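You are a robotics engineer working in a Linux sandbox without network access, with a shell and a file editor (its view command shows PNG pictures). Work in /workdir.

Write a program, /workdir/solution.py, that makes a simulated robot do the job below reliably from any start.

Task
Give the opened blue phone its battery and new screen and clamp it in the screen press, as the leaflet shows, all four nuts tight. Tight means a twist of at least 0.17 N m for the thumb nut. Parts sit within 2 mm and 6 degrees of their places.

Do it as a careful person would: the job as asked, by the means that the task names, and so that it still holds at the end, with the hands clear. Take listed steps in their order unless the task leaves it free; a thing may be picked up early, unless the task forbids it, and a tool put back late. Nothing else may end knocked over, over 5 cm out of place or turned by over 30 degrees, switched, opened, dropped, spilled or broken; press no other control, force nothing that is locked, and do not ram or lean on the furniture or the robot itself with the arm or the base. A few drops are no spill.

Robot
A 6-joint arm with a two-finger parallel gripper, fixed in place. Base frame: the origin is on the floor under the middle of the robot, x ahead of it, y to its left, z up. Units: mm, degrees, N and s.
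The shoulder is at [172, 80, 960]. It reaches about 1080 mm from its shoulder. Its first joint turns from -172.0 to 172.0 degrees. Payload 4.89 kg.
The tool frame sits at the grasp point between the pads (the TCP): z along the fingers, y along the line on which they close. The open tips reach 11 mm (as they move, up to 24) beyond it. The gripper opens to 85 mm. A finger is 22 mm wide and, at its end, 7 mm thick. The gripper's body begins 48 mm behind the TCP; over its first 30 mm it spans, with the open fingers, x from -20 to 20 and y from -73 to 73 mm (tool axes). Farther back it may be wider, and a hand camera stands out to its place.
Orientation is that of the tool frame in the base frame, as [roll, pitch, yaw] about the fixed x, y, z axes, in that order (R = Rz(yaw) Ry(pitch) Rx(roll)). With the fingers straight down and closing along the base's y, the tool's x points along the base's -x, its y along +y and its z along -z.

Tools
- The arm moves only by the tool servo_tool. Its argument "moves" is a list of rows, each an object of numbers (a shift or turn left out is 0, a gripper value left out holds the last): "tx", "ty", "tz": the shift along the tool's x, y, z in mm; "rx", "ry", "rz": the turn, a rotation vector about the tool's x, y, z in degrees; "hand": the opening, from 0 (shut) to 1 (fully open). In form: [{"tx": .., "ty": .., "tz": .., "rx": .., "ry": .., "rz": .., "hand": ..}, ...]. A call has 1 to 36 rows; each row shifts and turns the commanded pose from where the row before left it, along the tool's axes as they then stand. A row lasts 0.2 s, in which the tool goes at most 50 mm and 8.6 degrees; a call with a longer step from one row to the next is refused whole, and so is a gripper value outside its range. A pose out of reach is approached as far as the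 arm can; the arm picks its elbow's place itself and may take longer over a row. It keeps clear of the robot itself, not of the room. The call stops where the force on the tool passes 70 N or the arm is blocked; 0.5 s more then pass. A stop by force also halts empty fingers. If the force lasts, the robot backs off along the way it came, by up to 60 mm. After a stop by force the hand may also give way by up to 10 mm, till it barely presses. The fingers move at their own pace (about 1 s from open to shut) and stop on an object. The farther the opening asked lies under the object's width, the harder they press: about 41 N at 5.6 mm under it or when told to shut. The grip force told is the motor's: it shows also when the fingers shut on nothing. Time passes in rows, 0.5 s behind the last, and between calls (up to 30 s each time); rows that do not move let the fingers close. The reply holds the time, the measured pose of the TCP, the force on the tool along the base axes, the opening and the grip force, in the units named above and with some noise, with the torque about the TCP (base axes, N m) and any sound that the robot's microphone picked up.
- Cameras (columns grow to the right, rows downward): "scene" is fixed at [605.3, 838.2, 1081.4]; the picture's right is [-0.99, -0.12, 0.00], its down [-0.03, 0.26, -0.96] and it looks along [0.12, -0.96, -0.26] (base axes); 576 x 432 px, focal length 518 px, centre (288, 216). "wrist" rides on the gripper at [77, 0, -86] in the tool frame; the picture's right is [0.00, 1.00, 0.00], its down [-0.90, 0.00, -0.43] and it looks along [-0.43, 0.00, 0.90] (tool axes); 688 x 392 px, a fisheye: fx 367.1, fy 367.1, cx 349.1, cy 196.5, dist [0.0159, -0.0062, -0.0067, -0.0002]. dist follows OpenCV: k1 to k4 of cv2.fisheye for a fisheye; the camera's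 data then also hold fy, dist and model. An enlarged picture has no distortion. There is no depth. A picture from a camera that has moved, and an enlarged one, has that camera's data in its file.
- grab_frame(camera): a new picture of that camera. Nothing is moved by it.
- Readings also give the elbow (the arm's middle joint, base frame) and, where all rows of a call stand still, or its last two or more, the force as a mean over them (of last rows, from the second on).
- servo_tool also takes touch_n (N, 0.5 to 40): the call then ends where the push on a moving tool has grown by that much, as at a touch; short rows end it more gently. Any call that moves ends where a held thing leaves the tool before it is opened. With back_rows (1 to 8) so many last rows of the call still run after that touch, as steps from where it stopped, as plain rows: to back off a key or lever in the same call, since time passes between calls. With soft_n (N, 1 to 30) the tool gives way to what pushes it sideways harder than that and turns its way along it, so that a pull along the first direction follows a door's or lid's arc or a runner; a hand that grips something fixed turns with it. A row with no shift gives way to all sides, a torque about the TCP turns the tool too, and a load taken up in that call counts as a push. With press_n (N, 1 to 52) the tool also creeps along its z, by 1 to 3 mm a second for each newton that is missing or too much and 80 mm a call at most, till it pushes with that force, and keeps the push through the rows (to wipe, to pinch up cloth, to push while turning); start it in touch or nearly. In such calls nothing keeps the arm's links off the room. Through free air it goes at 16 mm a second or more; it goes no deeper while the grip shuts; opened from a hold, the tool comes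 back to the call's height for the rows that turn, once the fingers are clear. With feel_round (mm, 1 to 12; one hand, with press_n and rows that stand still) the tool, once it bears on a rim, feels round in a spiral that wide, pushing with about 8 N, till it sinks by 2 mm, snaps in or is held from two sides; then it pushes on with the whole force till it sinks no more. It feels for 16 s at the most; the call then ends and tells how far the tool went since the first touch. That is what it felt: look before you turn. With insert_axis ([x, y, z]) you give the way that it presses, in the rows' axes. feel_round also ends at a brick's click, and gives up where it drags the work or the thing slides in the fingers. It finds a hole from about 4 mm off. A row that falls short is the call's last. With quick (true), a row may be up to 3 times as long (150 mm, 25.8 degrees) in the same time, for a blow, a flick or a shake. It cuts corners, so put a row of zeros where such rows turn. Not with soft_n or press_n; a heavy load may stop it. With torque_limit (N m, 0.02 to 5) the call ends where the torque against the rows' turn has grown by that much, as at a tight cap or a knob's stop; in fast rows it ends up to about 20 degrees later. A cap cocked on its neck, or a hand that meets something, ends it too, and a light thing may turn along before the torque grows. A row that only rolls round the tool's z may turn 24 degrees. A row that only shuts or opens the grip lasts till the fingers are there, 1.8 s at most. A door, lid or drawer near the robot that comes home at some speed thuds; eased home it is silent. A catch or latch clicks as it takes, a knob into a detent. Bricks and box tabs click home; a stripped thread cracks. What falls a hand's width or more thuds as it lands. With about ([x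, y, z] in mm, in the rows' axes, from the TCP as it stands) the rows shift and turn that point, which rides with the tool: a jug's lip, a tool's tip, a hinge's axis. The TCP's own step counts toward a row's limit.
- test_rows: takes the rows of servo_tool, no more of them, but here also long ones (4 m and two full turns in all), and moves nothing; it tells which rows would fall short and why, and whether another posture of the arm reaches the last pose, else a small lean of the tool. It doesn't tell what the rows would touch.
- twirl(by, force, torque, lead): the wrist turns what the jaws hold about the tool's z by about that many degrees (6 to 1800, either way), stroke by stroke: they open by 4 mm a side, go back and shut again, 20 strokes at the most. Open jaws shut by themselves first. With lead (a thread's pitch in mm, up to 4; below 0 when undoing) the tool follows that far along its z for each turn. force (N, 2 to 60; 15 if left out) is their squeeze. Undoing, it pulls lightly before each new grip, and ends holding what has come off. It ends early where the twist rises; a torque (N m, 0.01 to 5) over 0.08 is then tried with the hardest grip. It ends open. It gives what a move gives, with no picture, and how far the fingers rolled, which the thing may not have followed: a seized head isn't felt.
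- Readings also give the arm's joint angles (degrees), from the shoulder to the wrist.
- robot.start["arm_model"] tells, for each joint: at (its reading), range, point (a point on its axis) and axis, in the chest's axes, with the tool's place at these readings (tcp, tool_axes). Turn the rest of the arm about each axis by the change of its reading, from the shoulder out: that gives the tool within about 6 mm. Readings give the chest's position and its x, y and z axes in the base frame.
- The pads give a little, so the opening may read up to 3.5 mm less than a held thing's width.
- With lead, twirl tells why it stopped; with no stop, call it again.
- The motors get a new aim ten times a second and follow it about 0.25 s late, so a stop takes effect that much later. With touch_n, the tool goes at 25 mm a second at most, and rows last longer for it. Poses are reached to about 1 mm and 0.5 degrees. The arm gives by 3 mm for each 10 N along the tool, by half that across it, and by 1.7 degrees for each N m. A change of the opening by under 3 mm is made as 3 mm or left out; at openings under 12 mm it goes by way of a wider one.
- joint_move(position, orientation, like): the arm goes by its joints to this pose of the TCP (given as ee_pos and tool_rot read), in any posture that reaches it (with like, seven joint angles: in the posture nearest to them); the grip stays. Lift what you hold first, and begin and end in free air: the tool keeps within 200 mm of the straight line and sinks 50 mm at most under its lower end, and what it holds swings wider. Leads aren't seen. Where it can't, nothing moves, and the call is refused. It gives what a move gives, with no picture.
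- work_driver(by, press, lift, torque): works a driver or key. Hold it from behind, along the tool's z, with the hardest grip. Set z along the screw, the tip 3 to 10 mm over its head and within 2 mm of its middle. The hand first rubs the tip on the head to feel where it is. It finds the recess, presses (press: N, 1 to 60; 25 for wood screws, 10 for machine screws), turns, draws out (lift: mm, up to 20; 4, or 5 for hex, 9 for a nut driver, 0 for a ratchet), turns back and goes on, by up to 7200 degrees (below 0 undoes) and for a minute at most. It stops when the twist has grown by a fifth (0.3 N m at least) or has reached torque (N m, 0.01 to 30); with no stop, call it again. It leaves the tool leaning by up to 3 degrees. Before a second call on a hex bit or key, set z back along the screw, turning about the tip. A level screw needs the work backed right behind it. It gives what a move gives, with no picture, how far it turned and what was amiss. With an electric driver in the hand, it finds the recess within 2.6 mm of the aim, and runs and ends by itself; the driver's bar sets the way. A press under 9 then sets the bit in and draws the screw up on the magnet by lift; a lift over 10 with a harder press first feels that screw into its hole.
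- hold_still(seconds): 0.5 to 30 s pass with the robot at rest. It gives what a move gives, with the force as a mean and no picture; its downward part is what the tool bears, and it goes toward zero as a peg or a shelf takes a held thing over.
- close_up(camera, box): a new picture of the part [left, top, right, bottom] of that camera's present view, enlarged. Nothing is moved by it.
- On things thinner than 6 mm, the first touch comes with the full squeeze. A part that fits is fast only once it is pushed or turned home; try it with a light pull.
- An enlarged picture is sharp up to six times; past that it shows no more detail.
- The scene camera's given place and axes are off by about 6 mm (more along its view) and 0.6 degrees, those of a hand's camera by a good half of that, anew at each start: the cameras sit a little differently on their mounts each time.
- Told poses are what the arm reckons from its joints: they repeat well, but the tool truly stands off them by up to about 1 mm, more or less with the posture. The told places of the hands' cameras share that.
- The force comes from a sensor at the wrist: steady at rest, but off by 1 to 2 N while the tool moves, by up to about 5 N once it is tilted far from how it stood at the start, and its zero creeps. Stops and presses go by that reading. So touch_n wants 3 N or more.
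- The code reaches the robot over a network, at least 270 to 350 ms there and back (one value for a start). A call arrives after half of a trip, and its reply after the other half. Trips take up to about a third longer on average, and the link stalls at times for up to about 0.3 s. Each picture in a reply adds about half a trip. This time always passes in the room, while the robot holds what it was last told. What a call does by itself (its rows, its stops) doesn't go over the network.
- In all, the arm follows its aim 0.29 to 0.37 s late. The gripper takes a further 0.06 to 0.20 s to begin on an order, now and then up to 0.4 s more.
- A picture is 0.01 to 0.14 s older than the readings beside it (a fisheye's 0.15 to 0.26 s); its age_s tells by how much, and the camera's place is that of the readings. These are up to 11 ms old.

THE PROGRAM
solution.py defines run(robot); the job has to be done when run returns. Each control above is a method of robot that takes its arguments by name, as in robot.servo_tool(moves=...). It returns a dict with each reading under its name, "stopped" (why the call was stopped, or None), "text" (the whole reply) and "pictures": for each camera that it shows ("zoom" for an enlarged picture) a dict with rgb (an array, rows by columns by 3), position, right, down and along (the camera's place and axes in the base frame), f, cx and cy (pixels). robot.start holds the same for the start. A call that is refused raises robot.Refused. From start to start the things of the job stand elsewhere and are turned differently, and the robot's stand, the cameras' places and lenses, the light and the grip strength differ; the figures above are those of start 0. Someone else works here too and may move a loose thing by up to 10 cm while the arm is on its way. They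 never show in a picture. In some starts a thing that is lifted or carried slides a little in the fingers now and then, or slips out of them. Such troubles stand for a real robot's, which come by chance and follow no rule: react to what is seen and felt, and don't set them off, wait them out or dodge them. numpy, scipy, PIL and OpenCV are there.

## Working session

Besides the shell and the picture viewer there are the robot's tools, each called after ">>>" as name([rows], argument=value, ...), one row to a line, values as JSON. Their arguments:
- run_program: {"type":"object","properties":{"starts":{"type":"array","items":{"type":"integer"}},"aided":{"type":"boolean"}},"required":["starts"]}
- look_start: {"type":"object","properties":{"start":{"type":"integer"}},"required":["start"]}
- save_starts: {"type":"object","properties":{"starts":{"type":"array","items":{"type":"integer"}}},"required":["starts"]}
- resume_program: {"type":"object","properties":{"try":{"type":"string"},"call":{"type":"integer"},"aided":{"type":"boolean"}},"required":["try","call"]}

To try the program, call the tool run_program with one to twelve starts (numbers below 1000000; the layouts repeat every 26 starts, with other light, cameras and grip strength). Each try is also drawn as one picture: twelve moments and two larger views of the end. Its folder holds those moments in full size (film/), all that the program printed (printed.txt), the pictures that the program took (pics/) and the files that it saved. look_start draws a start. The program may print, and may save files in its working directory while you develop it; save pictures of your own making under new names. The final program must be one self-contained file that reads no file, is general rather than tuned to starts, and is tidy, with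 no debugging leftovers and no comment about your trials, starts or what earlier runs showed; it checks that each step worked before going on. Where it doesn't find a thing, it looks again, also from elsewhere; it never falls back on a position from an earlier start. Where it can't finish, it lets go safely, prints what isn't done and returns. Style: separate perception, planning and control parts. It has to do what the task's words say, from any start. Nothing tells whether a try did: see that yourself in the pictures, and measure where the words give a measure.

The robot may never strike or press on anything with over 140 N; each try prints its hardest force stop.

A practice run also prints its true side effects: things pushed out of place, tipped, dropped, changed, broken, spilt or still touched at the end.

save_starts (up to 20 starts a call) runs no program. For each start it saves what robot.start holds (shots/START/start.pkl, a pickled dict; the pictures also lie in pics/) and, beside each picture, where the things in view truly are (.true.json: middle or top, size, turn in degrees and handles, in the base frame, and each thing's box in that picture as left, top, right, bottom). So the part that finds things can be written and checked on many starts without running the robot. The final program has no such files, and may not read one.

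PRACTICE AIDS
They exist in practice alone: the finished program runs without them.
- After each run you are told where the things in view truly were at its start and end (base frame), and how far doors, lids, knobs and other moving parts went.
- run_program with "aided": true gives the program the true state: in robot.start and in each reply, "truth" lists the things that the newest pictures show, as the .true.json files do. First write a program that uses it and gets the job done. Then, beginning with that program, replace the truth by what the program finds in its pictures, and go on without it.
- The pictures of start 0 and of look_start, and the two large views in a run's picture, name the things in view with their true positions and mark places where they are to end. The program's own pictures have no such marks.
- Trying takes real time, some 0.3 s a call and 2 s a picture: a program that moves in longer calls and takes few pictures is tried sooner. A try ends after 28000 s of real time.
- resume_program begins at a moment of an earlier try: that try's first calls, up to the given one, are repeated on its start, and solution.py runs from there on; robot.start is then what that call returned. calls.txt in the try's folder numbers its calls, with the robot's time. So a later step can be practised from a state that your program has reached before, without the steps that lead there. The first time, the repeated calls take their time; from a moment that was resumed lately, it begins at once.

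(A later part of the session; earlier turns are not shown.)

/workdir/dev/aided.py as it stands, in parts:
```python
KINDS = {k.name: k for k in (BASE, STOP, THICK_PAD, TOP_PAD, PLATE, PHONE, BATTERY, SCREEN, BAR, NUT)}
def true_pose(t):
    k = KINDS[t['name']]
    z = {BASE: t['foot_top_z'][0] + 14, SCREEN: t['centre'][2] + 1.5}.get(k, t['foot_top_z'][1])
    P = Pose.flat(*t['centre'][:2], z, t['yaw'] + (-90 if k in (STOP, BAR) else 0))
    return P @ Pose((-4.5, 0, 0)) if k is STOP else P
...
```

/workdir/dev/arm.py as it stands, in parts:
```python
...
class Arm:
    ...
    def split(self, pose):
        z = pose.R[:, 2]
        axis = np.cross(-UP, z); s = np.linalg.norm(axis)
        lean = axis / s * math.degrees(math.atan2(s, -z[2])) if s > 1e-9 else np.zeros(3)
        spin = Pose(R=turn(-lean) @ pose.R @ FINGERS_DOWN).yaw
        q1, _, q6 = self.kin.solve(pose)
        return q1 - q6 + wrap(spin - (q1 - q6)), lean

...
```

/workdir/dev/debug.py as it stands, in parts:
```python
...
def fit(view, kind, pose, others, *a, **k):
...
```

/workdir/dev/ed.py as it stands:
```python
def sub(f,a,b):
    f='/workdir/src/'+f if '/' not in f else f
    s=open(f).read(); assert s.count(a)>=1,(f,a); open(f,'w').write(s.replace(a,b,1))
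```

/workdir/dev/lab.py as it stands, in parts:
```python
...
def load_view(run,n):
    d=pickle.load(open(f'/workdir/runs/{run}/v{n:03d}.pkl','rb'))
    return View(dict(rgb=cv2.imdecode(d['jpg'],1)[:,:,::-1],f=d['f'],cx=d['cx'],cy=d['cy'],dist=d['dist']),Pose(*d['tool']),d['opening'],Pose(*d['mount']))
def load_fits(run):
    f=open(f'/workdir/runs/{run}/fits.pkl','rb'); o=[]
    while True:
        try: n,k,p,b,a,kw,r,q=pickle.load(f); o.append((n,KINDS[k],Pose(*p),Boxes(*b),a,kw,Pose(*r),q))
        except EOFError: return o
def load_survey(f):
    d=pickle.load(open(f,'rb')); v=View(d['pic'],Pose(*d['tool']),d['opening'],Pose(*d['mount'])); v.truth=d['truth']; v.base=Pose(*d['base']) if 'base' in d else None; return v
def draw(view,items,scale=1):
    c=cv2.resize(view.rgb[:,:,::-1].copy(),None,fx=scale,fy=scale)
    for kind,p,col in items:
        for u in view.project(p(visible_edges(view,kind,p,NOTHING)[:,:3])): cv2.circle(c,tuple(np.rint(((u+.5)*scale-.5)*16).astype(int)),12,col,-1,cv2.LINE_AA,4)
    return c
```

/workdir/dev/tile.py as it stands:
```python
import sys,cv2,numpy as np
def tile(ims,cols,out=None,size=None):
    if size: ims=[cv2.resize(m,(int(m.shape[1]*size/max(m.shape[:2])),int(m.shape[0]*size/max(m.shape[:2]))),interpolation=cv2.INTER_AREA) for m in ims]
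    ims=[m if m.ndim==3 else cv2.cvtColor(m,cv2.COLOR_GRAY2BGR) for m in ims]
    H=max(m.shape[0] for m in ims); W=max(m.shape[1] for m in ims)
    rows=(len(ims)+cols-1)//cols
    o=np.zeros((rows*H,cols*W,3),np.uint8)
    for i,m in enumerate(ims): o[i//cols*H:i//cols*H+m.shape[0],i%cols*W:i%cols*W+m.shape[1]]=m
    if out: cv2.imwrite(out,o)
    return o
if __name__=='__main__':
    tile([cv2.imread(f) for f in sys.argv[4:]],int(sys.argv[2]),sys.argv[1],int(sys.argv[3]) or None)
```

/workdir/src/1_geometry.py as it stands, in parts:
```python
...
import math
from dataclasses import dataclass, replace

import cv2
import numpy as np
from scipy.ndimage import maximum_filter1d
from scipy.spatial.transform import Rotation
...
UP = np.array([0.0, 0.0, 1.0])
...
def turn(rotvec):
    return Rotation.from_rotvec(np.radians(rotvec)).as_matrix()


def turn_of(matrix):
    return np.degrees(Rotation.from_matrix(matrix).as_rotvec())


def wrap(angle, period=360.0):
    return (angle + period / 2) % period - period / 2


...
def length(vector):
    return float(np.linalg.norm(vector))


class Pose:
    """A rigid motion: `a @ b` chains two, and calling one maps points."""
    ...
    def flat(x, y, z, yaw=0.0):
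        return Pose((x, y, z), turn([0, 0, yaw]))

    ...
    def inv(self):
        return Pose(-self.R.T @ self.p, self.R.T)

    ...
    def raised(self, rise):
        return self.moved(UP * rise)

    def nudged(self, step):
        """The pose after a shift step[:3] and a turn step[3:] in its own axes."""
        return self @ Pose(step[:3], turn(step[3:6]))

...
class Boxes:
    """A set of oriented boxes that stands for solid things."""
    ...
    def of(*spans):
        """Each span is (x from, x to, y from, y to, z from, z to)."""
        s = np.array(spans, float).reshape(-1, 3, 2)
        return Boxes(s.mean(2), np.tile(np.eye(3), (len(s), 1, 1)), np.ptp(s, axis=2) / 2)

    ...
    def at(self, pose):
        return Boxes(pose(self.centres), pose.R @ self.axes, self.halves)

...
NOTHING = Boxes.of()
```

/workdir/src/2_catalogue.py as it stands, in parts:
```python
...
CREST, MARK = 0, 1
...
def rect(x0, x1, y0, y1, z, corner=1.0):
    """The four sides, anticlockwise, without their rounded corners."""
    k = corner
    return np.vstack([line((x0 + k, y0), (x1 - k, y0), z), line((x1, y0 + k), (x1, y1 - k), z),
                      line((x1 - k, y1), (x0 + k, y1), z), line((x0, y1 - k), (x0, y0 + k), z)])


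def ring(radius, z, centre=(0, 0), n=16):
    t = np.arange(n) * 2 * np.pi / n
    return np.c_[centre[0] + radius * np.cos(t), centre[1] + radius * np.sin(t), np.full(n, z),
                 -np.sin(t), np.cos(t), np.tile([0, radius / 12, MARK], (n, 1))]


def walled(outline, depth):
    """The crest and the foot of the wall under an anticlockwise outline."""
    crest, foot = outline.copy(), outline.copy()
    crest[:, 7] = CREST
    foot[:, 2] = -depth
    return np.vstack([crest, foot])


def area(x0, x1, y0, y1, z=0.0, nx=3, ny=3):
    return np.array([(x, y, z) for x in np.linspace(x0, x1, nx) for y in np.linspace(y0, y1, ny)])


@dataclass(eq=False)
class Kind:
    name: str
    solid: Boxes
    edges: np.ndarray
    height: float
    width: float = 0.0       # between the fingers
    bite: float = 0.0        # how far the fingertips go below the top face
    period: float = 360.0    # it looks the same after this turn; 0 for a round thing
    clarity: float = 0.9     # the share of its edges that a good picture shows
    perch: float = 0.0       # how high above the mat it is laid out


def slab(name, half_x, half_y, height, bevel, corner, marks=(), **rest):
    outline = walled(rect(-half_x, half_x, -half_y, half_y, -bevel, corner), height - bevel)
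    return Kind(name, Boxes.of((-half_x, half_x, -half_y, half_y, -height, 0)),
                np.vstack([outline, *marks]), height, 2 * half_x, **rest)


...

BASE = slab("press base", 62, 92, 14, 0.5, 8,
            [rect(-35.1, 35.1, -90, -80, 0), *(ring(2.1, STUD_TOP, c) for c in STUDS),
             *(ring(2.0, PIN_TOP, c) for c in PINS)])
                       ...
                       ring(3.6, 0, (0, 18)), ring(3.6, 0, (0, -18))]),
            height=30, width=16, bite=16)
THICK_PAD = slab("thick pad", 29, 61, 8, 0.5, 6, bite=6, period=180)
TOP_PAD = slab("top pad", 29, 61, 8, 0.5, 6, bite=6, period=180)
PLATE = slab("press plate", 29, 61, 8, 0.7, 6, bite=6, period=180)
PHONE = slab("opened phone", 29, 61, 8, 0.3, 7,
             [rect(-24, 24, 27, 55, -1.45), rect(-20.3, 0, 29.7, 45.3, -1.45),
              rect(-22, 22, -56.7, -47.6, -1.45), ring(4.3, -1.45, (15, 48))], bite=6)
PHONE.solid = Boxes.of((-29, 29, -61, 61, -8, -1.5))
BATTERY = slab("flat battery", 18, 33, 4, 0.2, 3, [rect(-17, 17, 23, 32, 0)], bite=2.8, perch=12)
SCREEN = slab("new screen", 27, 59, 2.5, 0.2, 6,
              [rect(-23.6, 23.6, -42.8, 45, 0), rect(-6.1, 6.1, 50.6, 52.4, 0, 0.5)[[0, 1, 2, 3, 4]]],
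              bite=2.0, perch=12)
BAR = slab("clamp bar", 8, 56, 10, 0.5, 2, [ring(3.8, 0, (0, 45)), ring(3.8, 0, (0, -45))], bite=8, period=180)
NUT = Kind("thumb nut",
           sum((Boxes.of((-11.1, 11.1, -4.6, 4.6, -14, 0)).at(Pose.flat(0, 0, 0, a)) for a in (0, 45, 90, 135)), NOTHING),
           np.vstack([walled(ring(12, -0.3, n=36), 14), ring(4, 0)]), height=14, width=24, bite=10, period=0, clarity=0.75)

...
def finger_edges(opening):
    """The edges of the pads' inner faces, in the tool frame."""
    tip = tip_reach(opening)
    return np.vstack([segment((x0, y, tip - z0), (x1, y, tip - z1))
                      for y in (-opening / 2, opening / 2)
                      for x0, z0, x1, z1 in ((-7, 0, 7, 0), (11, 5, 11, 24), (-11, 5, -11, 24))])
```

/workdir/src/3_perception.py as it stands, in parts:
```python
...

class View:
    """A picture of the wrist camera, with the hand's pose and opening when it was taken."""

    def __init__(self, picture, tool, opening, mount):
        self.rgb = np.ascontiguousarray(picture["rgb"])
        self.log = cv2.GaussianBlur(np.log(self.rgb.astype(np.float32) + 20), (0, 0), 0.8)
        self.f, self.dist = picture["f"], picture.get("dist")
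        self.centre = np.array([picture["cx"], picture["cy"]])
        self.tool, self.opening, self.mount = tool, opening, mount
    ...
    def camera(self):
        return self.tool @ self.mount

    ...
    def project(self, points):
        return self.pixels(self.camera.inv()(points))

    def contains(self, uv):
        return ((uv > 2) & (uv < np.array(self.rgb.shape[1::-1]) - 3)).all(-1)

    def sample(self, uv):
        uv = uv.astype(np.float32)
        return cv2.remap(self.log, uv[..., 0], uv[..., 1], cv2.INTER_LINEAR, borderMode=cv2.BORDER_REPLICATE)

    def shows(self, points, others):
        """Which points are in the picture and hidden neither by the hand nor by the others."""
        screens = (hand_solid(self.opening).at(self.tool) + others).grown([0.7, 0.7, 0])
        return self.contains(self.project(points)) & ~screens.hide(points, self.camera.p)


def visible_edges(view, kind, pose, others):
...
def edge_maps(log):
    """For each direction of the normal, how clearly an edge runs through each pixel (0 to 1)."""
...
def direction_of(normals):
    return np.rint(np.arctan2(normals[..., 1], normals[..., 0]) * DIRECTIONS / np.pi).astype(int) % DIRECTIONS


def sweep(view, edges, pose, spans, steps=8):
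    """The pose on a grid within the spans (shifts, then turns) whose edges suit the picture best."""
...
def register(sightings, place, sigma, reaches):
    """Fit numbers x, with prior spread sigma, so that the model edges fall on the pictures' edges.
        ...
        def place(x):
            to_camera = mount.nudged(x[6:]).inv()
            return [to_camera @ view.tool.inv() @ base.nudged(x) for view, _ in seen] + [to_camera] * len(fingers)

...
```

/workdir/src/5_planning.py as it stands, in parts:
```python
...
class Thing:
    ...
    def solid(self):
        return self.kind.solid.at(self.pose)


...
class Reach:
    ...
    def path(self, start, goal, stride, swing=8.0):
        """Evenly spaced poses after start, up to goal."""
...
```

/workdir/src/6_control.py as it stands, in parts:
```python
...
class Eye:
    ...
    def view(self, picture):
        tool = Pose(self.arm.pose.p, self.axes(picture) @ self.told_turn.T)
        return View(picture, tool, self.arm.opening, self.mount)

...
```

View /tmp/a.png

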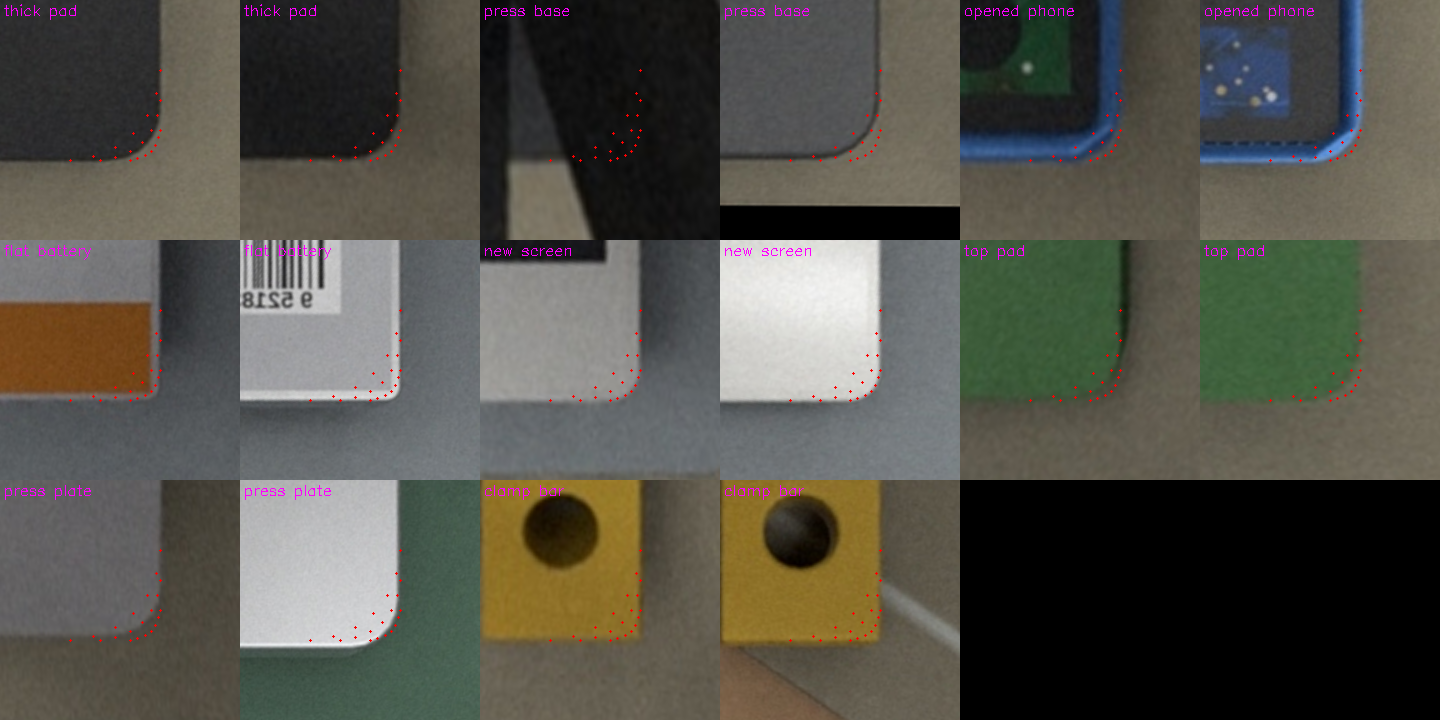

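```bash
cd /workdir; cat > /tmp/t3.py <<'E'
exec(open('/workdir/dev/lab.py').read())
ims=[]
for d in sorted(glob.glob('/workdir/runs/018_start*')):
    run=d.split('/')[-1]
    for n,k,p,b,a,kw,r,q in load_fits(run):
        if k is not SCREEN: continue
        v=load_view(run,n); X,Y=np.meshgrid(np.arange(-32,32,.25),np.arange(64,-64,-.25)); P=np.dstack([X,Y,X*0])
        uv=v.project(r(P)).astype(np.float32); im=cv2.remap(v.rgb[:,:,::-1],uv[...,0],uv[...,1],cv2.INTER_CUBIC).copy()
        q2=fit(v,k,r@Pose.flat(0,0,0,180),b,(3,3,.3,0,0,3))[1]
        cv2.putText(im,f'{run[9:]} {q:.2f} {q2:.2f}',(3,15),0,.5,(255,0,255),1); ims.append(im); break
tile(ims,5,'/tmp/a.png')
E
python /tmp/t3.py
```

```text
(no output)
```

View /tmp/a.png

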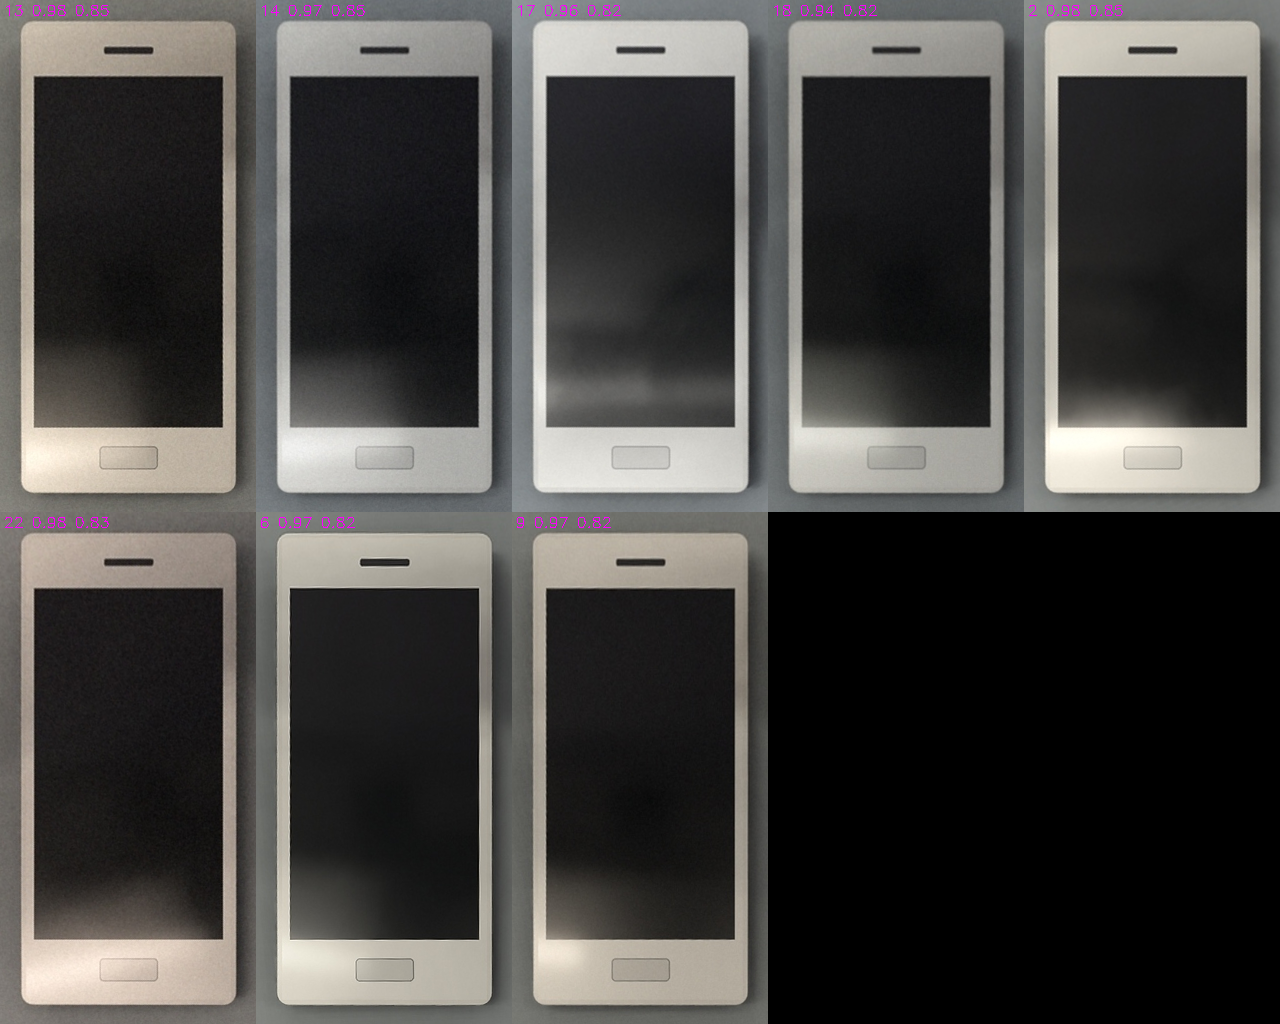

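```bash
cd /workdir; cp -r src /tmp/src_bak1; cat > /tmp/e1.py <<'E'
import sys; sys.path.insert(0,'/workdir/dev')
from ed import sub
sub('1_geometry.py','from dataclasses import dataclass, replace\n','from dataclasses import dataclass, replace\nfrom functools import cached_property\n')
sub('1_geometry.py','from scipy.ndimage import maximum_filter1d','from scipy.ndimage import maximum_filter')
C='2_catalogue.py'
sub(C,'''def walled(''','''def rounded(half_x, half_y, z, radius):
    """The outline of a slab, anticlockwise."""
    sides = rect(-half_x, half_x, -half_y, half_y, z, radius + 0.5)
    arcs = ring(radius, z, n=16)[np.arange(16) % 4 > 0]
    arcs[:, :2] += np.sign(arcs[:, :2]) * [half_x - radius, half_y - radius]
    return np.vstack([sides, arcs]) if radius > 2 else sides


def walled(''')
sub(C,'''@dataclass(eq=False)
class Kind:
    name: str
    solid: Boxes
    edges: np.ndarray
''','''# A colour is a range each of log(red / green), log(blue / green) and log brightness against the mat's.
RED = (0.5, 2), (-0.4, 0.1), (-2, 1)
GREEN = (-0.7, -0.22), (-0.6, -0.2), (-2, 1)
BLUE = (-0.7, -0.2), (0.2, 0.6), (-2, 1)
YELLOW = (0.02, 0.4), (-1.4, -0.45), (-2, 1)
ORANGE = (0.15, 0.6), (-1, -0.2), (-2, 1)
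DARK = (-0.08, 0.08), (-0.08, 0.08), (-2, -0.45)
GREY = (-0.08, 0.08), (-0.07, 0.1), (-2, 2)
LIGHT = (-0.08, 0.08), (-0.05, 0.1), (-0.3, 2)
MAT_TINT = 0.04, -0.15


@dataclass(eq=False)
class Kind:
    name: str
    solid: Boxes
    edges: np.ndarray
    patches: list            # pairs of a colour and points that have it
''')
sub(C,'''def slab(name, half_x, half_y, height, bevel, corner, marks=(), **rest):
    outline = walled(rect(-half_x, half_x, -half_y, half_y, -bevel, corner), height - bevel)
    return Kind(name, Boxes.of((-half_x, half_x, -half_y, half_y, -height, 0)),
                np.vstack([outline, *marks]), height, 2 * half_x, **rest)
''','''def slab(name, half_x, half_y, height, bevel, corner, patches, marks=(), **rest):
    outline = walled(rounded(half_x, half_y, -bevel, corner), height - bevel)
    return Kind(name, Boxes.of((-half_x, half_x, -half_y, half_y, -height, 0)),
                np.vstack([outline, *marks]), patches, height, 2 * half_x, **rest)
''')
sub(C,'''BASE = slab("press base", 62, 92, 14, 0.5, 8,
''','''BASE = slab("press base", 62, 92, 14, 0.5, 6,
            [(DARK, area(-55, 55, -80, 80, 2, 6)), (YELLOW, area(-30, 30, -85, -85, 6, 1))],
''')
sub(C,'''def area(x0, x1, y0, y1, z=0.0, nx=3, ny=3):
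    return np.array([(x, y, z) for''','''def area(x0, x1, y0, y1, nx=3, ny=4):
    return np.array([(x, y, 0.0) for''')
sub(C,'''            height=30, width=16, bite=16)
THICK_PAD = slab("thick pad", 29, 61, 8, 0.5, 6, bite=6, period=180)
TOP_PAD = slab("top pad", 29, 61, 8, 0.5, 6, bite=6, period=180)
PLATE = slab("press plate", 29, 61, 8, 0.7, 6, bite=6, period=180)
PHONE = slab("opened phone", 29, 61, 8, 0.3, 7,
''','''            [(RED, area(-3, 3, -30, 30, 2, 4))], height=30, width=16, bite=16)
THICK_PAD = slab("thick pad", 29, 61, 8, 0.5, 5, [(DARK, area(-22, 22, -54, 54))], bite=6, period=180, soft=True)
TOP_PAD = slab("top pad", 29, 61, 8, 0.5, 5, [(GREEN, area(-22, 22, -54, 54))], bite=6, period=180, soft=True)
PLATE = slab("press plate", 29, 61, 8, 0.7, 6, [(LIGHT, area(-22, 22, -54, 54))], bite=6, period=180)
PHONE = slab("opened phone", 29, 61, 8, 0.3, 4, [(BLUE, area(-10, 10, -34, 14)), (GREEN, area(7, 18, 33, 38, 2, 2))],
''')
sub(C,'''BATTERY = slab("flat battery", 18, 33, 4, 0.2, 3, [rect(-17, 17, 23, 32, 0)], bite=2.8, perch=12)
SCREEN = slab("new screen", 27, 59, 2.5, 0.2, 6,
''','''BATTERY = slab("flat battery", 18, 33, 4, 0.2, 1.5,
               [(LIGHT, area(-12, 12, -27, 16)), (ORANGE, area(-11, 11, 27.5, 27.5, 4, 1))],
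               [rect(-17, 17, 23, 32, 0)], bite=2.8, perch=12)
SCREEN = slab("new screen", 27, 59, 2.5, 0.2, 3,
              [(LIGHT, area(-18, 18, -52, 52, 2, 2)), (GREY, area(-16, 16, -34, 36))],
''')
sub(C,'''BAR = slab("clamp bar", 8, 56, 10, 0.5, 2, [ring(3.8, 0, (0, 45)), ring(3.8, 0, (0, -45))], bite=8, period=180)''',
'''BAR = slab("clamp bar", 8, 56, 10, 0.5, 1.5, [(YELLOW, area(-2, 2, -34, 34, 2, 5))],
           [ring(3.8, 0, (0, 45)), ring(3.8, 0, (0, -45))], bite=8, period=180)''')
sub(C,'''ring(4, 0)]), height=14, width=24, bite=10, period=0, clarity=0.75)''','''ring(4, 0)]), [(YELLOW, ring(8, 0, n=8)[:, :3])],
           height=14, width=24, bite=10, period=0, clarity=0.75)''')
sub(C,'''    perch: float = 0.0       # how high above the mat it is laid out
''','''    perch: float = 0.0       # how high above the mat it is laid out
    soft: bool = False       # it gives in the fingers
''')
P='3_perception.py'
sub(P,'''    def shows(self''','''    @cached_property
    def cast(self):
        """What the light and the camera add to every tint, judged by the mat."""
        tints = tint_of(self.log[::4, ::4]).reshape(-1, 3)
        level = np.percentile(tints[:, 2], 85)
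        on_mat = (np.abs(tints - [*MAT_TINT, level]) < [0.14, 0.13, 0.3]).all(1)
        return np.r_[np.median(tints[on_mat, :2], 0) - MAT_TINT if on_mat.mean() > 0.05 else (0, 0), level]

    def likeness(self, log, colour):
        """How well samples of this picture have the colour (0 to 1)."""
        tints = tint_of(log) - self.cast.astype(np.float32)
        low, high = np.array(colour, np.float32).T
        return np.exp(-(((tints - np.clip(tints, low, high)) / np.float32([0.07, 0.07, 0.15])) ** 2).sum(-1))

    def shows(self''')
sub(P,'''class View:''','''def tint_of(log):
    return log @ np.float32([[1, 0, 1 / 3], [-1, -1, 1 / 3], [0, 1, 1 / 3]])


class View:''')
E
python /tmp/e1.py
cat > src/4_search.py <<'E'


class Overhead:
    """A view redrawn as from straight above, for things whose top faces lie at one height."""

    CELL, STRIDE, BORDER = 2.0, 2, 60     # mm to a pixel; pixels between trial places; pixels of margin

    def __init__(self, view, z, others):
        self.view, self.z = view, z
        distance = view.camera.p[2] - z
        half = 4 * int(1.4 * distance / self.CELL / 4) + self.BORDER
        steps = np.arange(-half, half) * self.CELL
        self.points = np.dstack([*np.meshgrid(steps + view.camera.p[0], steps + view.camera.p[1]),
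                                 np.full((2 * half, 2 * half), z)])
        uv = view.project(self.points)
        self.log = view.sample(uv, blur=0.4 * view.f * self.CELL / distance)
        coarse = view.contains(uv[2::4, 2::4])
        coarse[coarse] = view.shows(self.points[2::4, 2::4][coarse], others)
        self.unseen = maximum_filter(~coarse.repeat(4, 0).repeat(4, 1), 7)
        self.edges = self.in_bytes(np.array([cv2.dilate(m, np.ones((3, 3))) for m in edge_maps(self.log)]), 0.3)

    def in_bytes(self, maps, where_unseen):
        return (np.where(self.unseen, np.float32(where_unseen), maps) * 255).astype(np.uint8)

    def window(self, grid, dx=0, dy=0):
        size, margin = len(grid), self.BORDER
        return grid[margin + dy:size - margin + dy:self.STRIDE, margin + dx:size - margin + dx:self.STRIDE]

    def mean_under(self, maps, points):
        """For each trial place, the mean of the maps, each read at one of the points about that place."""
        total = np.zeros(self.window(self.unseen).shape, np.uint16)
        for grid, (dx, dy) in zip(maps, np.rint(points[:, :2] / self.CELL).astype(int)):
            total += self.window(grid, dx, dy)
        return total / np.float32(255 * len(points))

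    def candidates(self, kind, count):
        """The level poses at which the kind's outline and colours suit the picture best."""
        edges = kind.edges[np.abs(kind.edges[:, 2]) < 2.8]
        edges = edges[::1 + len(edges) // 80]
        colours = [self.in_bytes(self.view.likeness(self.log, colour), 0.5) for colour, _ in kind.patches]
        yaws, scores = np.arange(0, kind.period or 1, 5), []
        for yaw in yaws:
            R = turn([0, 0, yaw])
            normals = direction_of(np.cross(edges[:, 3:6] @ R.T, UP))
            tint = np.min([self.mean_under(itertools.repeat(grid), points @ R.T)
                           for grid, (_, points) in zip(colours, kind.patches)], 0)
            scores.append(self.mean_under((self.edges[k] for k in normals), edges[:, :3] @ R.T) * (0.2 + 0.8 * tint))
        best, yaw = np.max(scores, 0), yaws[np.argmax(scores, 0)]
        rows, columns = np.nonzero((best == maximum_filter(best, 7)) & (best > 0.3))
        peaks = sorted(zip(rows, columns), key=lambda at: -best[at])[:count]
        return [Pose.flat(*self.window(self.points)[at], yaw[at]) for at in peaks]


def resemblance(view, kind, pose, quality, others):
    """How sure it is that a fit shows this kind: by its edges, its colours, and how much of it is in sight."""
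    in_sight = view.shows(pose(kind.edges[kind.edges[:, 7] == CREST, :3]), others).mean()
    tints = []
    for colour, points in kind.patches:
        likeness = view.likeness(view.sample(view.project(pose(points))[None])[0], colour)
        tints.append(np.where(view.shows(pose(points), others), likeness, 0.5).mean())
    return quality / kind.clarity * (0.3 + 0.7 * min(tints)) * (0.3 + 0.7 * in_sight)


def sightings_of(view, kind, z, count, others, sigma=(3, 3, 0, 0, 0, 3)):
    """Pairs of a resemblance and a pose for things of this kind whose top faces lie at about this height."""
    for guess in Overhead(view, z, others).candidates(kind, count):
        pose, quality = fit(view, kind, guess, others, sigma, (4, 4, 0, 0, 0, 5))
        yield resemblance(view, kind, pose, quality, others), pose
E
python - <<'E'
import sys; sys.path.insert(0,'/workdir/dev')
from ed import sub
sub('3_perception.py','''    def sample(self, uv):
        uv = uv.astype(np.float32)
        return cv2.remap(self.log, uv''','''    def sample(self, uv, blur=0.0):
        uv = uv.astype(np.float32)
        log = cv2.GaussianBlur(self.log, (0, 0), blur) if blur > 1 else self.log
        return cv2.remap(log, uv''')
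E
cat > dev/dettest.py <<'E'
exec(open('/workdir/dev/lab.py').read())
def err(k,P,Q): return length((P.p-Q.p)[:2]), abs(wrap(P.yaw-Q.yaw,180 if k is SCREEN else k.period)) if k.period else 0
for d in sorted(glob.glob('/workdir/runs/018_start*')):
    if sys.argv[1:] and d.split('start')[-1] not in sys.argv[1:]: continue
    V=[load_survey(f'{d}/s0{i}.pkl') for i in (1,2,3,4,5)]; t0=time.time(); mat=V[0].base.p[2]-14
    T={(t['name'],tuple(t['centre'])):t for v in V for t in v.truth if t['name'] in KINDS}; out=[]
    for k in KINDS.values():
        if k is BASE: continue
        TP=[true_pose(t) for t in T.values() if t['name']==k.name]
        S=[(s,p) for v in V[:3] for s,p in sightings_of(v,k,mat+k.height+k.perch,len(TP)+3,BASE.solid.at(v.base))]
        tr=[]; 
        for Q in TP:
            m=[(s,*err(k,p,Q)) for s,p in S if err(k,p,Q)[0]<8 and err(k,p,Q)[1]<10]; tr.append(max(m) if m else (0,0,0))
        fa=[s for s,p in S if not any(err(k,p,Q)[0]<8 and err(k,p,Q)[1]<10 for Q in TP)]
        out.append(f"{k.name.split()[-1][:4]} {min(t[0] for t in tr):.2f}/{max(fa+[0]):.2f} e{max(t[1] for t in tr):.1f}")
    print(d.split('start')[-1],f'{time.time()-t0:.0f}s',' | '.join(out),flush=True)
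E
python dev/dettest.py 14 7
```

```text
14 14s stop 0.75/0.58 e1.2 | pad 0.99/0.60 e1.0 | pad 0.61/0.40 e0.9 | plat 0.98/0.55 e1.1 | phon 0.64/0.32 e1.3 | batt 0.88/0.54 e0.5 | scre 0.92/0.63 e0.1 | bar 0.91/0.46 e0.5 | nut 0.72/0.78 e1.4
7 13s stop 0.85/0.39 e2.1 | pad 0.99/0.51 e1.3 | pad 0.88/0.50 e0.1 | plat 0.96/0.66 e1.3 | phon 0.68/0.29 e1.7 | batt 0.68/0.46 e3.0 | scre 0.83/0.50 e1.8 | bar 0.68/0.49 e0.7 | nut 0.83/0.53 e0.9
```

```bash
cd /workdir; python dev/dettest.py 2 6 8 9 11 13 15 17 18 22
```

```text
11 14s stop 0.92/0.57 e3.8 | pad 0.97/0.65 e3.5 | pad 0.98/0.44 e2.7 | plat 0.70/0.52 e1.0 | phon 0.67/0.30 e3.2 | batt 0.87/0.51 e0.6 | scre 0.98/0.54 e1.0 | bar 1.00/0.54 e2.7 | nut 0.85/0.60 e3.3
13 14s stop 0.52/0.42 e0.6 | pad 1.04/0.62 e3.8 | pad 0.00/0.52 e0.0 | plat 0.84/0.62 e3.4 | phon 0.73/0.33 e2.9 | batt 0.81/0.48 e1.2 | scre 0.55/0.52 e1.1 | bar 0.96/0.75 e3.2 | nut 0.83/0.60 e5.8
15 14s stop 0.90/0.56 e4.1 | pad 0.97/0.53 e3.2 | pad 0.48/0.47 e1.6 | plat 0.87/0.46 e3.1 | phon 0.70/0.29 e3.3 | batt 0.37/0.44 e1.3 | scre 0.00/0.51 e0.0 | bar 1.00/0.51 e3.2 | nut 0.84/0.61 e5.0
17 14s stop 0.71/0.43 e2.6 | pad 0.93/0.53 e2.5 | pad 0.46/0.54 e2.0 | plat 0.86/0.75 e1.3 | phon 0.73/0.00 e3.4 | batt 0.80/0.57 e2.0 | scre 0.00/0.70 e0.0 | bar 0.00/0.34 e3.1 | nut 0.00/0.58 e4.4
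18 14s stop 0.88/0.54 e6.0 | pad 0.92/0.55 e5.5 | pad 0.53/0.46 e1.0 | plat 0.91/0.64 e3.2 | phon 0.62/0.29 e3.5 | batt 0.86/0.45 e0.9 | scre 0.88/0.51 e0.8 | bar 0.95/0.41 e1.2 | nut 0.74/0.58 e5.5
2 14s stop 0.87/0.42 e1.3 | pad 0.99/0.56 e0.8 | pad 0.88/0.37 e0.7 | plat 0.88/0.61 e0.8 | phon 0.69/0.33 e1.9 | batt 0.82/0.44 e0.8 | scre 1.00/0.61 e0.4 | bar 0.94/0.36 e1.6 | nut 0.84/0.59 e1.5
22 14s stop 0.85/0.46 e5.2 | pad 0.97/0.57 e4.3 | pad 0.72/0.51 e1.1 | plat 0.84/0.77 e3.8 | phon 0.67/0.36 e3.2 | batt 0.83/0.57 e2.1 | scre 0.97/0.70 e1.7 | bar 0.93/0.46 e3.0 | nut 0.90/0.80 e4.8
6 15s stop 0.84/0.41 e1.0 | pad 0.91/0.62 e0.4 | pad 1.04/0.57 e0.3 | plat 1.01/0.74 e0.6 | phon 0.71/0.30 e1.2 | batt 0.84/0.42 e0.7 | scre 1.03/0.53 e0.7 | bar 0.97/0.42 e0.7 | nut 0.90/0.61 e1.1
8 14s stop 0.79/0.47 e0.3 | pad 1.03/0.64 e1.3 | pad 0.44/0.43 e0.8 | plat 0.89/0.48 e0.1 | phon 0.65/0.31 e0.8 | batt 0.88/0.52 e0.3 | scre 1.02/0.56 e0.5 | bar 0.94/0.51 e1.8 | nut 0.79/0.76 e2.7
9 15s stop 0.95/0.49 e1.4 | pad 1.04/0.57 e1.1 | pad 0.49/0.56 e0.7 | plat 0.94/0.56 e0.2 | phon 0.81/0.34 e0.6 | batt 0.87/0.44 e0.9 | scre 0.62/0.52 e0.3 | bar 1.00/0.82 e1.2 | nut 0.85/0.65 e0.7
```

```bash
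cd /workdir; cat > /tmp/t4.py <<'E'
exec(open('/workdir/dev/lab.py').read())
for s in (18,22,14):
    d=f'/workdir/runs/018_start{s}'; print(open(d+'/log.txt').read().split('calibrated')[1].split('\n')[0])
    V=[load_survey(f'{d}/s0{i}.pkl') for i in (1,2,3)]
    b0=load_survey(f'{d}/b00.pkl'); print('mount told',b0.mount.p,'cal',V[0].mount.p,turn_of(b0.mount.R.T@V[0].mount.R), V[0].f, V[0].centre, V[0].dist)
    for v in V[1:2]:
        for t in v.truth:
            if t['name'] in KINDS:
                k=KINDS[t['name']]; Q=true_pose(t).raised(v.base.p[2]-756)
                p,q=fit(v,k,Q,NOTHING,(5,5,0,0,0,3),(7,7,0,0,0,3))
                if q>.5: print('  ',k.name,(Q.p-v.camera.p).round(),(p.p-Q.p).round(1),round(q,2))
E
python /tmp/t4.py
```

```text
 <900.00 -111.75 756.97 r 0.0 0.0 yaw -89.32> 0.87 [ 75.19  -2.58 -86.1 ]
mount told [ 76.3   -0.15 -86.8 ] cal [ 75.19  -2.58 -86.1 ] [-0.14 -0.01  0.46] 367.1 [349.1 196.5] [ 0.02 -0.01 -0.01 -0.  ]
   press base [ 185.    1. -392.] [-0.3 -1.5  0. ] 0.73
   end stop [ 235. -116. -376.] [-2.  -2.8  0. ] 0.68
   thick pad [ 232.  147. -398.] [ 2.  -2.7  0. ] 0.69
   top pad [ -12.   66. -398.] [0.5 0.9 0. ] 0.76
   opened phone [ 201.  227. -398.] [ 2.2 -2.7  0. ] 0.55
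   flat battery [  44.  298. -390.] [2.5 1.7 0. ] 0.63
   new screen [  48.  213. -392.] [ 1.9 -0.3  0. ] 0.8
   press plate [ 265.  336. -398.] [ 3.2 -1.9  0. ] 0.82
   clamp bar [ 111. -235. -396.] [-3.2 -0.7  0. ] 0.83
   clamp bar [ -20. -183. -396.] [-2.   0.9  0. ] 0.72
   thumb nut [ 110.  104. -392.] [ 0.5 -1.1  0. ] 0.65
   thumb nut [  53. -164. -392.] [-2.5 -0.9  0. ] 0.68
   thumb nut [ 331.   79. -392.] [-0.5 -3.5  0. ] 0.55
   thumb nut [ 268. -185. -392.] [-3.4 -1.8  0. ] 0.53
 <829.93 -104.92 756.99 r 0.0 0.0 yaw -89.46> 0.89 [ 78.84  -1.88 -88.24]
mount told [ 76.4   0.1 -86.5] cal [ 78.84  -1.88 -88.24] [ 0.09  0.19 -0.54] 367.1 [349.1 196.5] [ 0.02 -0.01 -0.01 -0.  ]
   press base [ 162.    3. -394.] [-0.6 -0.2  0. ] 0.8
   end stop [ 310.  -18. -378.] [-1.1  1.5  0. ] 0.81
   thick pad [ 203.  118. -400.] [-1.2  0.2  0. ] 0.83
   top pad [  40.  120. -400.] [-0.9 -0.9  0. ] 0.7
   opened phone [ 217.  207. -400.] [-3.2  0.4  0. ] 0.6
   flat battery [  54.  334. -392.] [-3.5  0.   0. ] 0.67
   new screen [  35.  250. -393.] [-3.4 -0.7  0. ] 0.86
   press plate [ 311.  311. -400.] [-3.5  1.3  0. ] 0.75
   clamp bar [ 205. -329. -398.] [ 3.  -0.3  0. ] 0.89
   clamp bar [ 251. -150. -398.] [0.7 0.3 0. ] 0.84
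   thumb nut [   1.  -75. -394.] [ 0.4 -2.4  0. ] 0.64
   thumb nut [  51. -134. -394.] [ 1.3 -1.5  0. ] 0.75
   thumb nut [ -16. -236. -394.] [ 1.9 -1.7  0. ] 0.68
   thumb nut [ 232. -246. -394.] [2.7 1.1 0. ] 0.59
 <824.07 -151.09 755.44 r 0.0 0.0 yaw -89.94> 0.89 [ 75.49  -0.17 -84.79]
mount told [ 77.3   -0.37 -86.8 ] cal [ 75.49  -0.17 -84.79] [0.19 0.26 0.08] 367.1 [349.1 196.5] [ 0.02 -0.01 -0.01 -0.  ]
   press base [ 158.   -9. -391.] [-0.5  0.1  0. ] 0.78
   end stop [ 207. -141. -375.] [0.4 0.8 0. ] 0.59
   end stop [ 143. -336. -375.] [-0.1 -0.4  0. ] 0.74
   thick pad [ 272.  109. -397.] [-3.5 -0.3  0. ] 0.65
   top pad [  -8.   44. -397.] [-0.8  0.6  0. ] 0.8
   opened phone [ 239.  219. -397.] [-0.8 -1.   0. ] 0.57
   flat battery [  48.  304. -389.] [-0.9  0.9  0. ] 0.67
   new screen [  41.  218. -390.] [-0.8  0.4  0. ] 0.83
   press plate [ 211.  328. -397.] [-1.  -0.4  0. ] 0.89
   clamp bar [ -16. -156. -395.] [-0.2 -0.2  0. ] 0.9
   clamp bar [ 365. -247. -395.] [-0.5  0.3  0. ] 0.8
   thumb nut [ 216. -289. -391.] [-0.4  0.6  0. ] 0.61
   thumb nut [ 117. -273. -391.] [-0.4  0.2  0. ] 0.64
   thumb nut [ -13. -249. -391.] [ 0.7 -0.1  0. ] 0.64
```

```bash
cd /workdir; cat > /tmp/t5.py <<'E'
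exec(open('/workdir/dev/lab.py').read())
def calibrate2(base_views, finger_views, base, mount, others, sig):
    for reaches in ((8, 6, 4, 3, 2), (2, 1.5, 1, 0.6, 0.6)):
        for view in base_views + finger_views: view.mount = mount
        seen = [(view, visible_edges(view, BASE, base, others)) for view in base_views]
        fingers = [(view, finger_edges(view.opening)) for view in finger_views if reaches[0] < 3]
        def place(x):
            to_camera = mount.nudged(x[6:]).inv()
            return [to_camera @ view.tool.inv() @ base.nudged(x) for view, _ in seen] + [to_camera] * len(fingers)
        x, quality = register(seen + fingers, place, np.array(sig), reaches)
        base, mount = base.nudged(x), mount.nudged(x[6:])
    return base, mount, quality
def survey_err(d,mount,z):
    e=[]
    for i in (1,3):
        v=load_survey(f'{d}/s0{i}.pkl'); v.mount=mount
        for t in v.truth:
            if t['name'] in KINDS and t['name']!='thumb nut':
                k=KINDS[t['name']]; Q=true_pose(t).raised(z-756); p,q=fit(v,k,Q,NOTHING,(5,5,0,0,0,3),(7,7,0,0,0,3))
                if q>.6: e.append(length(p.p-Q.p))
    return f'{np.mean(e):.1f}'
for d in sorted(glob.glob('/workdir/runs/018_start*')):
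    run=d.split('/')[-1]; B=[load_survey(f'{d}/{n}.pkl') for n in ('b00','b35')]
    T=true_pose([t for v in B for t in v.truth if t['name']=='press base'][0])
    S=sorted([(s,p,v) for v in B for s,p in sightings_of(v,BASE,756,2,NOTHING)],key=lambda a:-a[0])
    s,p,bv=S[0]; told=B[0].mount
    print(run,[round(a[0],2) for a in S],(T.inv()@p))
    V=[load_view(run,n) for n in range(1,6)]
    for name,views,sig in (('old',V[:4],[5,5,5,0,0,3,4,4,6,.5,.5,.5]),('+far',V[:4]+[bv],[5,5,5,0,0,3,4,4,6,.5,.5,.5])):
        b,m,q=calibrate2(views,V[4:],p,told,NOTHING,sig)
        print('     ',name,T.inv()@b,round(q,2),m.p,turn_of(m.R@told.R.T),survey_err(d,m,b.p[2]))
E
python /tmp/t5.py
```

```text
018_start11 [np.float64(0.76), np.float64(0.7)] <-2.82 -1.25 0.00 r 0.0 0.0 yaw 0.18>
      old <0.20 0.04 0.63 r 0.0 0.0 yaw -0.45> 0.87 [ 76.11  -0.41 -87.33] [ 0.1  -0.16  0.6 ] 2.6
      +far <0.09 0.08 0.67 r 0.0 0.0 yaw 0.10> 0.82 [ 76.24  -1.44 -87.29] [ 0.02 -0.19  0.04] 0.9
018_start13 [np.float64(0.77), np.float64(0.68), np.float64(0.27)] <-3.23 -4.92 0.00 r 0.0 0.0 yaw -0.35>
      old <0.33 -0.49 0.12 r 0.0 0.0 yaw -0.78> 0.85 [ 77.69   1.92 -89.85] [-0.01  0.59  0.3 ] 2.7
      +far <0.46 -0.53 -0.22 r 0.0 0.0 yaw -0.34> 0.84 [ 77.68   1.17 -89.68] [-0.05  0.61 -0.16] 1.1
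018_start14 [np.float64(0.75), np.float64(0.73), np.float64(0.22)] <0.62 -1.13 0.00 r 0.0 0.0 yaw 0.02>
      old <-0.91 0.07 -0.57 r 0.0 0.0 yaw 0.07> 0.89 [ 75.5   -0.19 -84.79] [-0.27  0.19 -0.05] 0.8
      +far <-0.91 0.07 -0.55 r 0.0 0.0 yaw 0.04> 0.84 [ 75.59  -0.26 -84.8 ] [-0.3   0.17 -0.02] 0.8
018_start15 [np.float64(0.69), np.float64(0.66), np.float64(0.19)] <4.78 -5.67 0.00 r 0.0 0.0 yaw 0.67>
      old <0.72 -0.71 0.56 r 0.0 0.0 yaw -0.09> 0.9 [ 76.52   2.79 -90.13] [-0.09  0.03  0.38] 2.7
      +far <0.59 -0.67 0.69 r 0.0 0.0 yaw 0.47> 0.85 [ 76.77   1.66 -90.19] [-0.19 -0.02 -0.18] 0.9
018_start17 [np.float64(0.67), np.float64(0.27), np.float64(0.17)] <-3.18 1.30 0.00 r 0.0 0.0 yaw 0.13>
      old <-0.40 0.08 0.36 r 0.0 0.0 yaw -0.27> 0.86 [ 77.62  -0.39 -88.7 ] [-0.19 -0.34  0.42] 3.6
      +far <-0.13 0.08 0.29 r 0.0 0.0 yaw 0.69> 0.81 [ 77.71  -1.98 -88.63] [-0.27 -0.36 -0.56] 1.7
018_start18 [np.float64(0.77), np.float64(0.7), np.float64(0.15)] <-0.50 -1.03 0.00 r 0.0 0.0 yaw 0.25>
      old <-0.26 0.01 0.96 r 0.0 0.0 yaw -0.31> 0.87 [ 75.19  -2.6  -86.1 ] [-0.19 -0.14  0.41] 3.4
      +far <-0.39 0.03 0.91 r 0.0 0.0 yaw 0.28> 0.82 [ 75.08  -3.68 -86.07] [-0.27 -0.12 -0.18] 0.8
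018_start2 [np.float64(0.61), np.float64(0.49), np.float64(0.16)] <4.66 2.37 0.00 r 0.0 0.0 yaw -0.23>
      old <0.05 -0.54 0.38 r 0.0 0.0 yaw -0.31> 0.9 [ 80.49  -0.79 -94.35] [ 0.2  -0.03 -0.11] 0.9
      +far <0.03 -0.53 0.40 r 0.0 0.0 yaw -0.24> 0.86 [ 80.6   -0.66 -94.32] [ 0.25 -0.05 -0.18] 1.0
018_start22 [np.float64(0.84), np.float64(0.84)] <-0.50 3.16 0.00 r 0.0 0.0 yaw -0.02>
      old <-0.08 -0.07 1.02 r 0.0 0.0 yaw 0.54> 0.89 [ 78.86  -1.89 -88.26] [ 0.06  0.09 -0.57] 3.3
      +far <-0.02 -0.06 0.89 r 0.0 0.0 yaw 0.33> 0.85 [ 78.66  -1.75 -88.26] [ 0.03  0.14 -0.36] 2.1
018_start6 [np.float64(0.67), np.float64(0.56), np.float64(0.16)] <1.39 -0.59 0.00 r 0.0 0.0 yaw 0.65>
      old <-0.28 -0.04 0.03 r 0.0 0.0 yaw 0.50> 0.88 [ 81.17  -1.19 -91.95] [ 0.23 -0.13  0.18] 0.7
      +far <-0.31 -0.05 -0.13 r 0.0 0.0 yaw 0.32> 0.85 [ 81.18  -0.96 -91.85] [ 0.22 -0.12  0.36] 1.2
018_start7 [np.float64(0.66), np.float64(0.29)] <-0.53 -3.19 0.00 r 0.0 0.0 yaw 0.32>
      old <0.45 0.05 -0.59 r 0.0 0.0 yaw 0.34> 0.86 [ 77.65   1.43 -89.67] [ 0.11 -0.2   0.  ] 1.3
      +far <0.50 0.05 -0.65 r 0.0 0.0 yaw 0.15> 0.82 [ 77.63   1.51 -89.64] [ 0.08 -0.19  0.19] 1.0
018_start8 [np.float64(0.79), np.float64(0.6)] <5.33 4.76 0.00 r 0.0 0.0 yaw 0.30>
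      old <3.37 3.23 2.25 r 0.0 0.0 yaw -1.28> 0.53 [ 78.11  -0.11 -87.87] [-0.36  0.26  1.52] 8.3
      +far <3.04 1.99 2.06 r 0.0 0.0 yaw 0.11> 0.61 [ 79.62  -2.3  -87.46] [-0.44  0.22  0.17] 2.9
018_start9 [np.float64(0.77), np.float64(0.74)] <6.87 1.34 0.00 r 0.0 0.0 yaw -0.05>
      old <0.71 -0.40 0.52 r 0.0 0.0 yaw 0.36> 0.89 [ 79.27  -0.07 -82.14] [ 0.1  -0.31 -0.15] 0.8
      +far <0.71 -0.42 0.52 r 0.0 0.0 yaw 0.26> 0.85 [ 79.23   0.05 -82.16] [ 0.1  -0.3  -0.06] 0.9
```

```bash
cd /workdir; cat > /tmp/t6.py <<'E'
exec(open('/tmp/t5.py').read().split('for d in sorted')[0])
d='/workdir/runs/018_start8'; run='018_start8'
B=[load_survey(f'{d}/{n}.pkl') for n in ('b00','b35')]; told=B[0].mount
T=true_pose([t for v in B for t in v.truth if t['name']=='press base'][0])
V=[load_view(run,n) for n in range(1,6)]; ims=[]
for v in V: v.mount=told
for v in V[:4]:
    p,q=fit(v,BASE,T,NOTHING,(8,8,8,0,0,2),(12,12,12,0,0,0)); print(T.inv()@p,q, (v.tool.inv()@p).p-(v.tool.inv()@T).p)
    ims.append(draw(v,[(BASE,T,(0,0,255)),(BASE,p,(0,255,0))]))
v=V[4]; c=v.rgb[:,:,::-1].copy(); E=finger_edges(v.opening)
P=sweep(v,E,v.tool,np.array([10,10,14,0,0,0.])); print((v.tool.inv()@P))
for pose,col in ((v.tool,(0,0,255)),(P,(0,255,0))):
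    for u in v.project(pose(E[:,:3])): cv2.circle(c,tuple(u.astype(int)),2,col,-1)
tile(ims+[c],3,'/tmp/a.png',600)
for d in sorted(glob.glob('/workdir/runs/018_start*')):
    run=d.split('/')[-1]; v=load_view(run,5); told=load_survey(f'{d}/b00.pkl').mount; cal=load_survey(f'{d}/s01.pkl').mount; v.mount=told
    P=sweep(v,finger_edges(v.opening),v.tool,np.array([8,8,14,0,0,0.])); print(run,-(v.tool.inv()@P).p,cal.p-told.p)
E
python /tmp/t6.py
```

```text
<3.00 5.51 3.75 r 0.0 0.0 yaw 0.17> 0.8352705631929214 [-6.73 -2.38 -1.57]
<3.04 6.12 1.57 r 0.0 0.0 yaw 0.25> 0.9226269096194162 [-6.42 -2.35 -1.57]
<5.42 -4.64 1.25 r 0.0 0.0 yaw 0.28> 0.8653998836537805 [-6.92 -1.75 -1.25]
<-6.82 0.56 1.39 r 0.0 0.0 yaw 0.34> 0.8024840867273514 [-6.5  -2.14 -1.35]
<-7.50 -1.25 0.00 r 0.0 0.0 yaw -0.00>
018_start11 [-0.  -2.   3.5] [-1.11 -0.62 -0.61]
018_start13 [-0.  2. -0.] [ 0.48  1.99 -3.28]
018_start14 [-1.  1. -0.] [-1.81  0.2   2.01]
018_start15 [-3.  3. -0.] [-0.9   3.15 -3.51]
018_start17 [ 1. -1. -0.] [ 1.44 -0.69 -2.03]
018_start18 [-3.  -2.   3.5] [-1.11 -2.43  0.7 ]
018_start2 [ 5.   -1.   -8.75] [  5.38  -0.79 -10.45]
018_start22 [ 3. -1. -0.] [ 2.44 -1.98 -1.74]
018_start6 [ 3.   -3.   -5.25] [ 4.18 -1.87 -4.88]
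018_start7 [-1.  1. -0.] [ 1.25  1.72 -3.16]
018_start8 [ 7.  1. -0.] [ 6.    0.69 12.86]
018_start9 [3.   0.   5.25] [ 2.96 -0.15  4.47]
```

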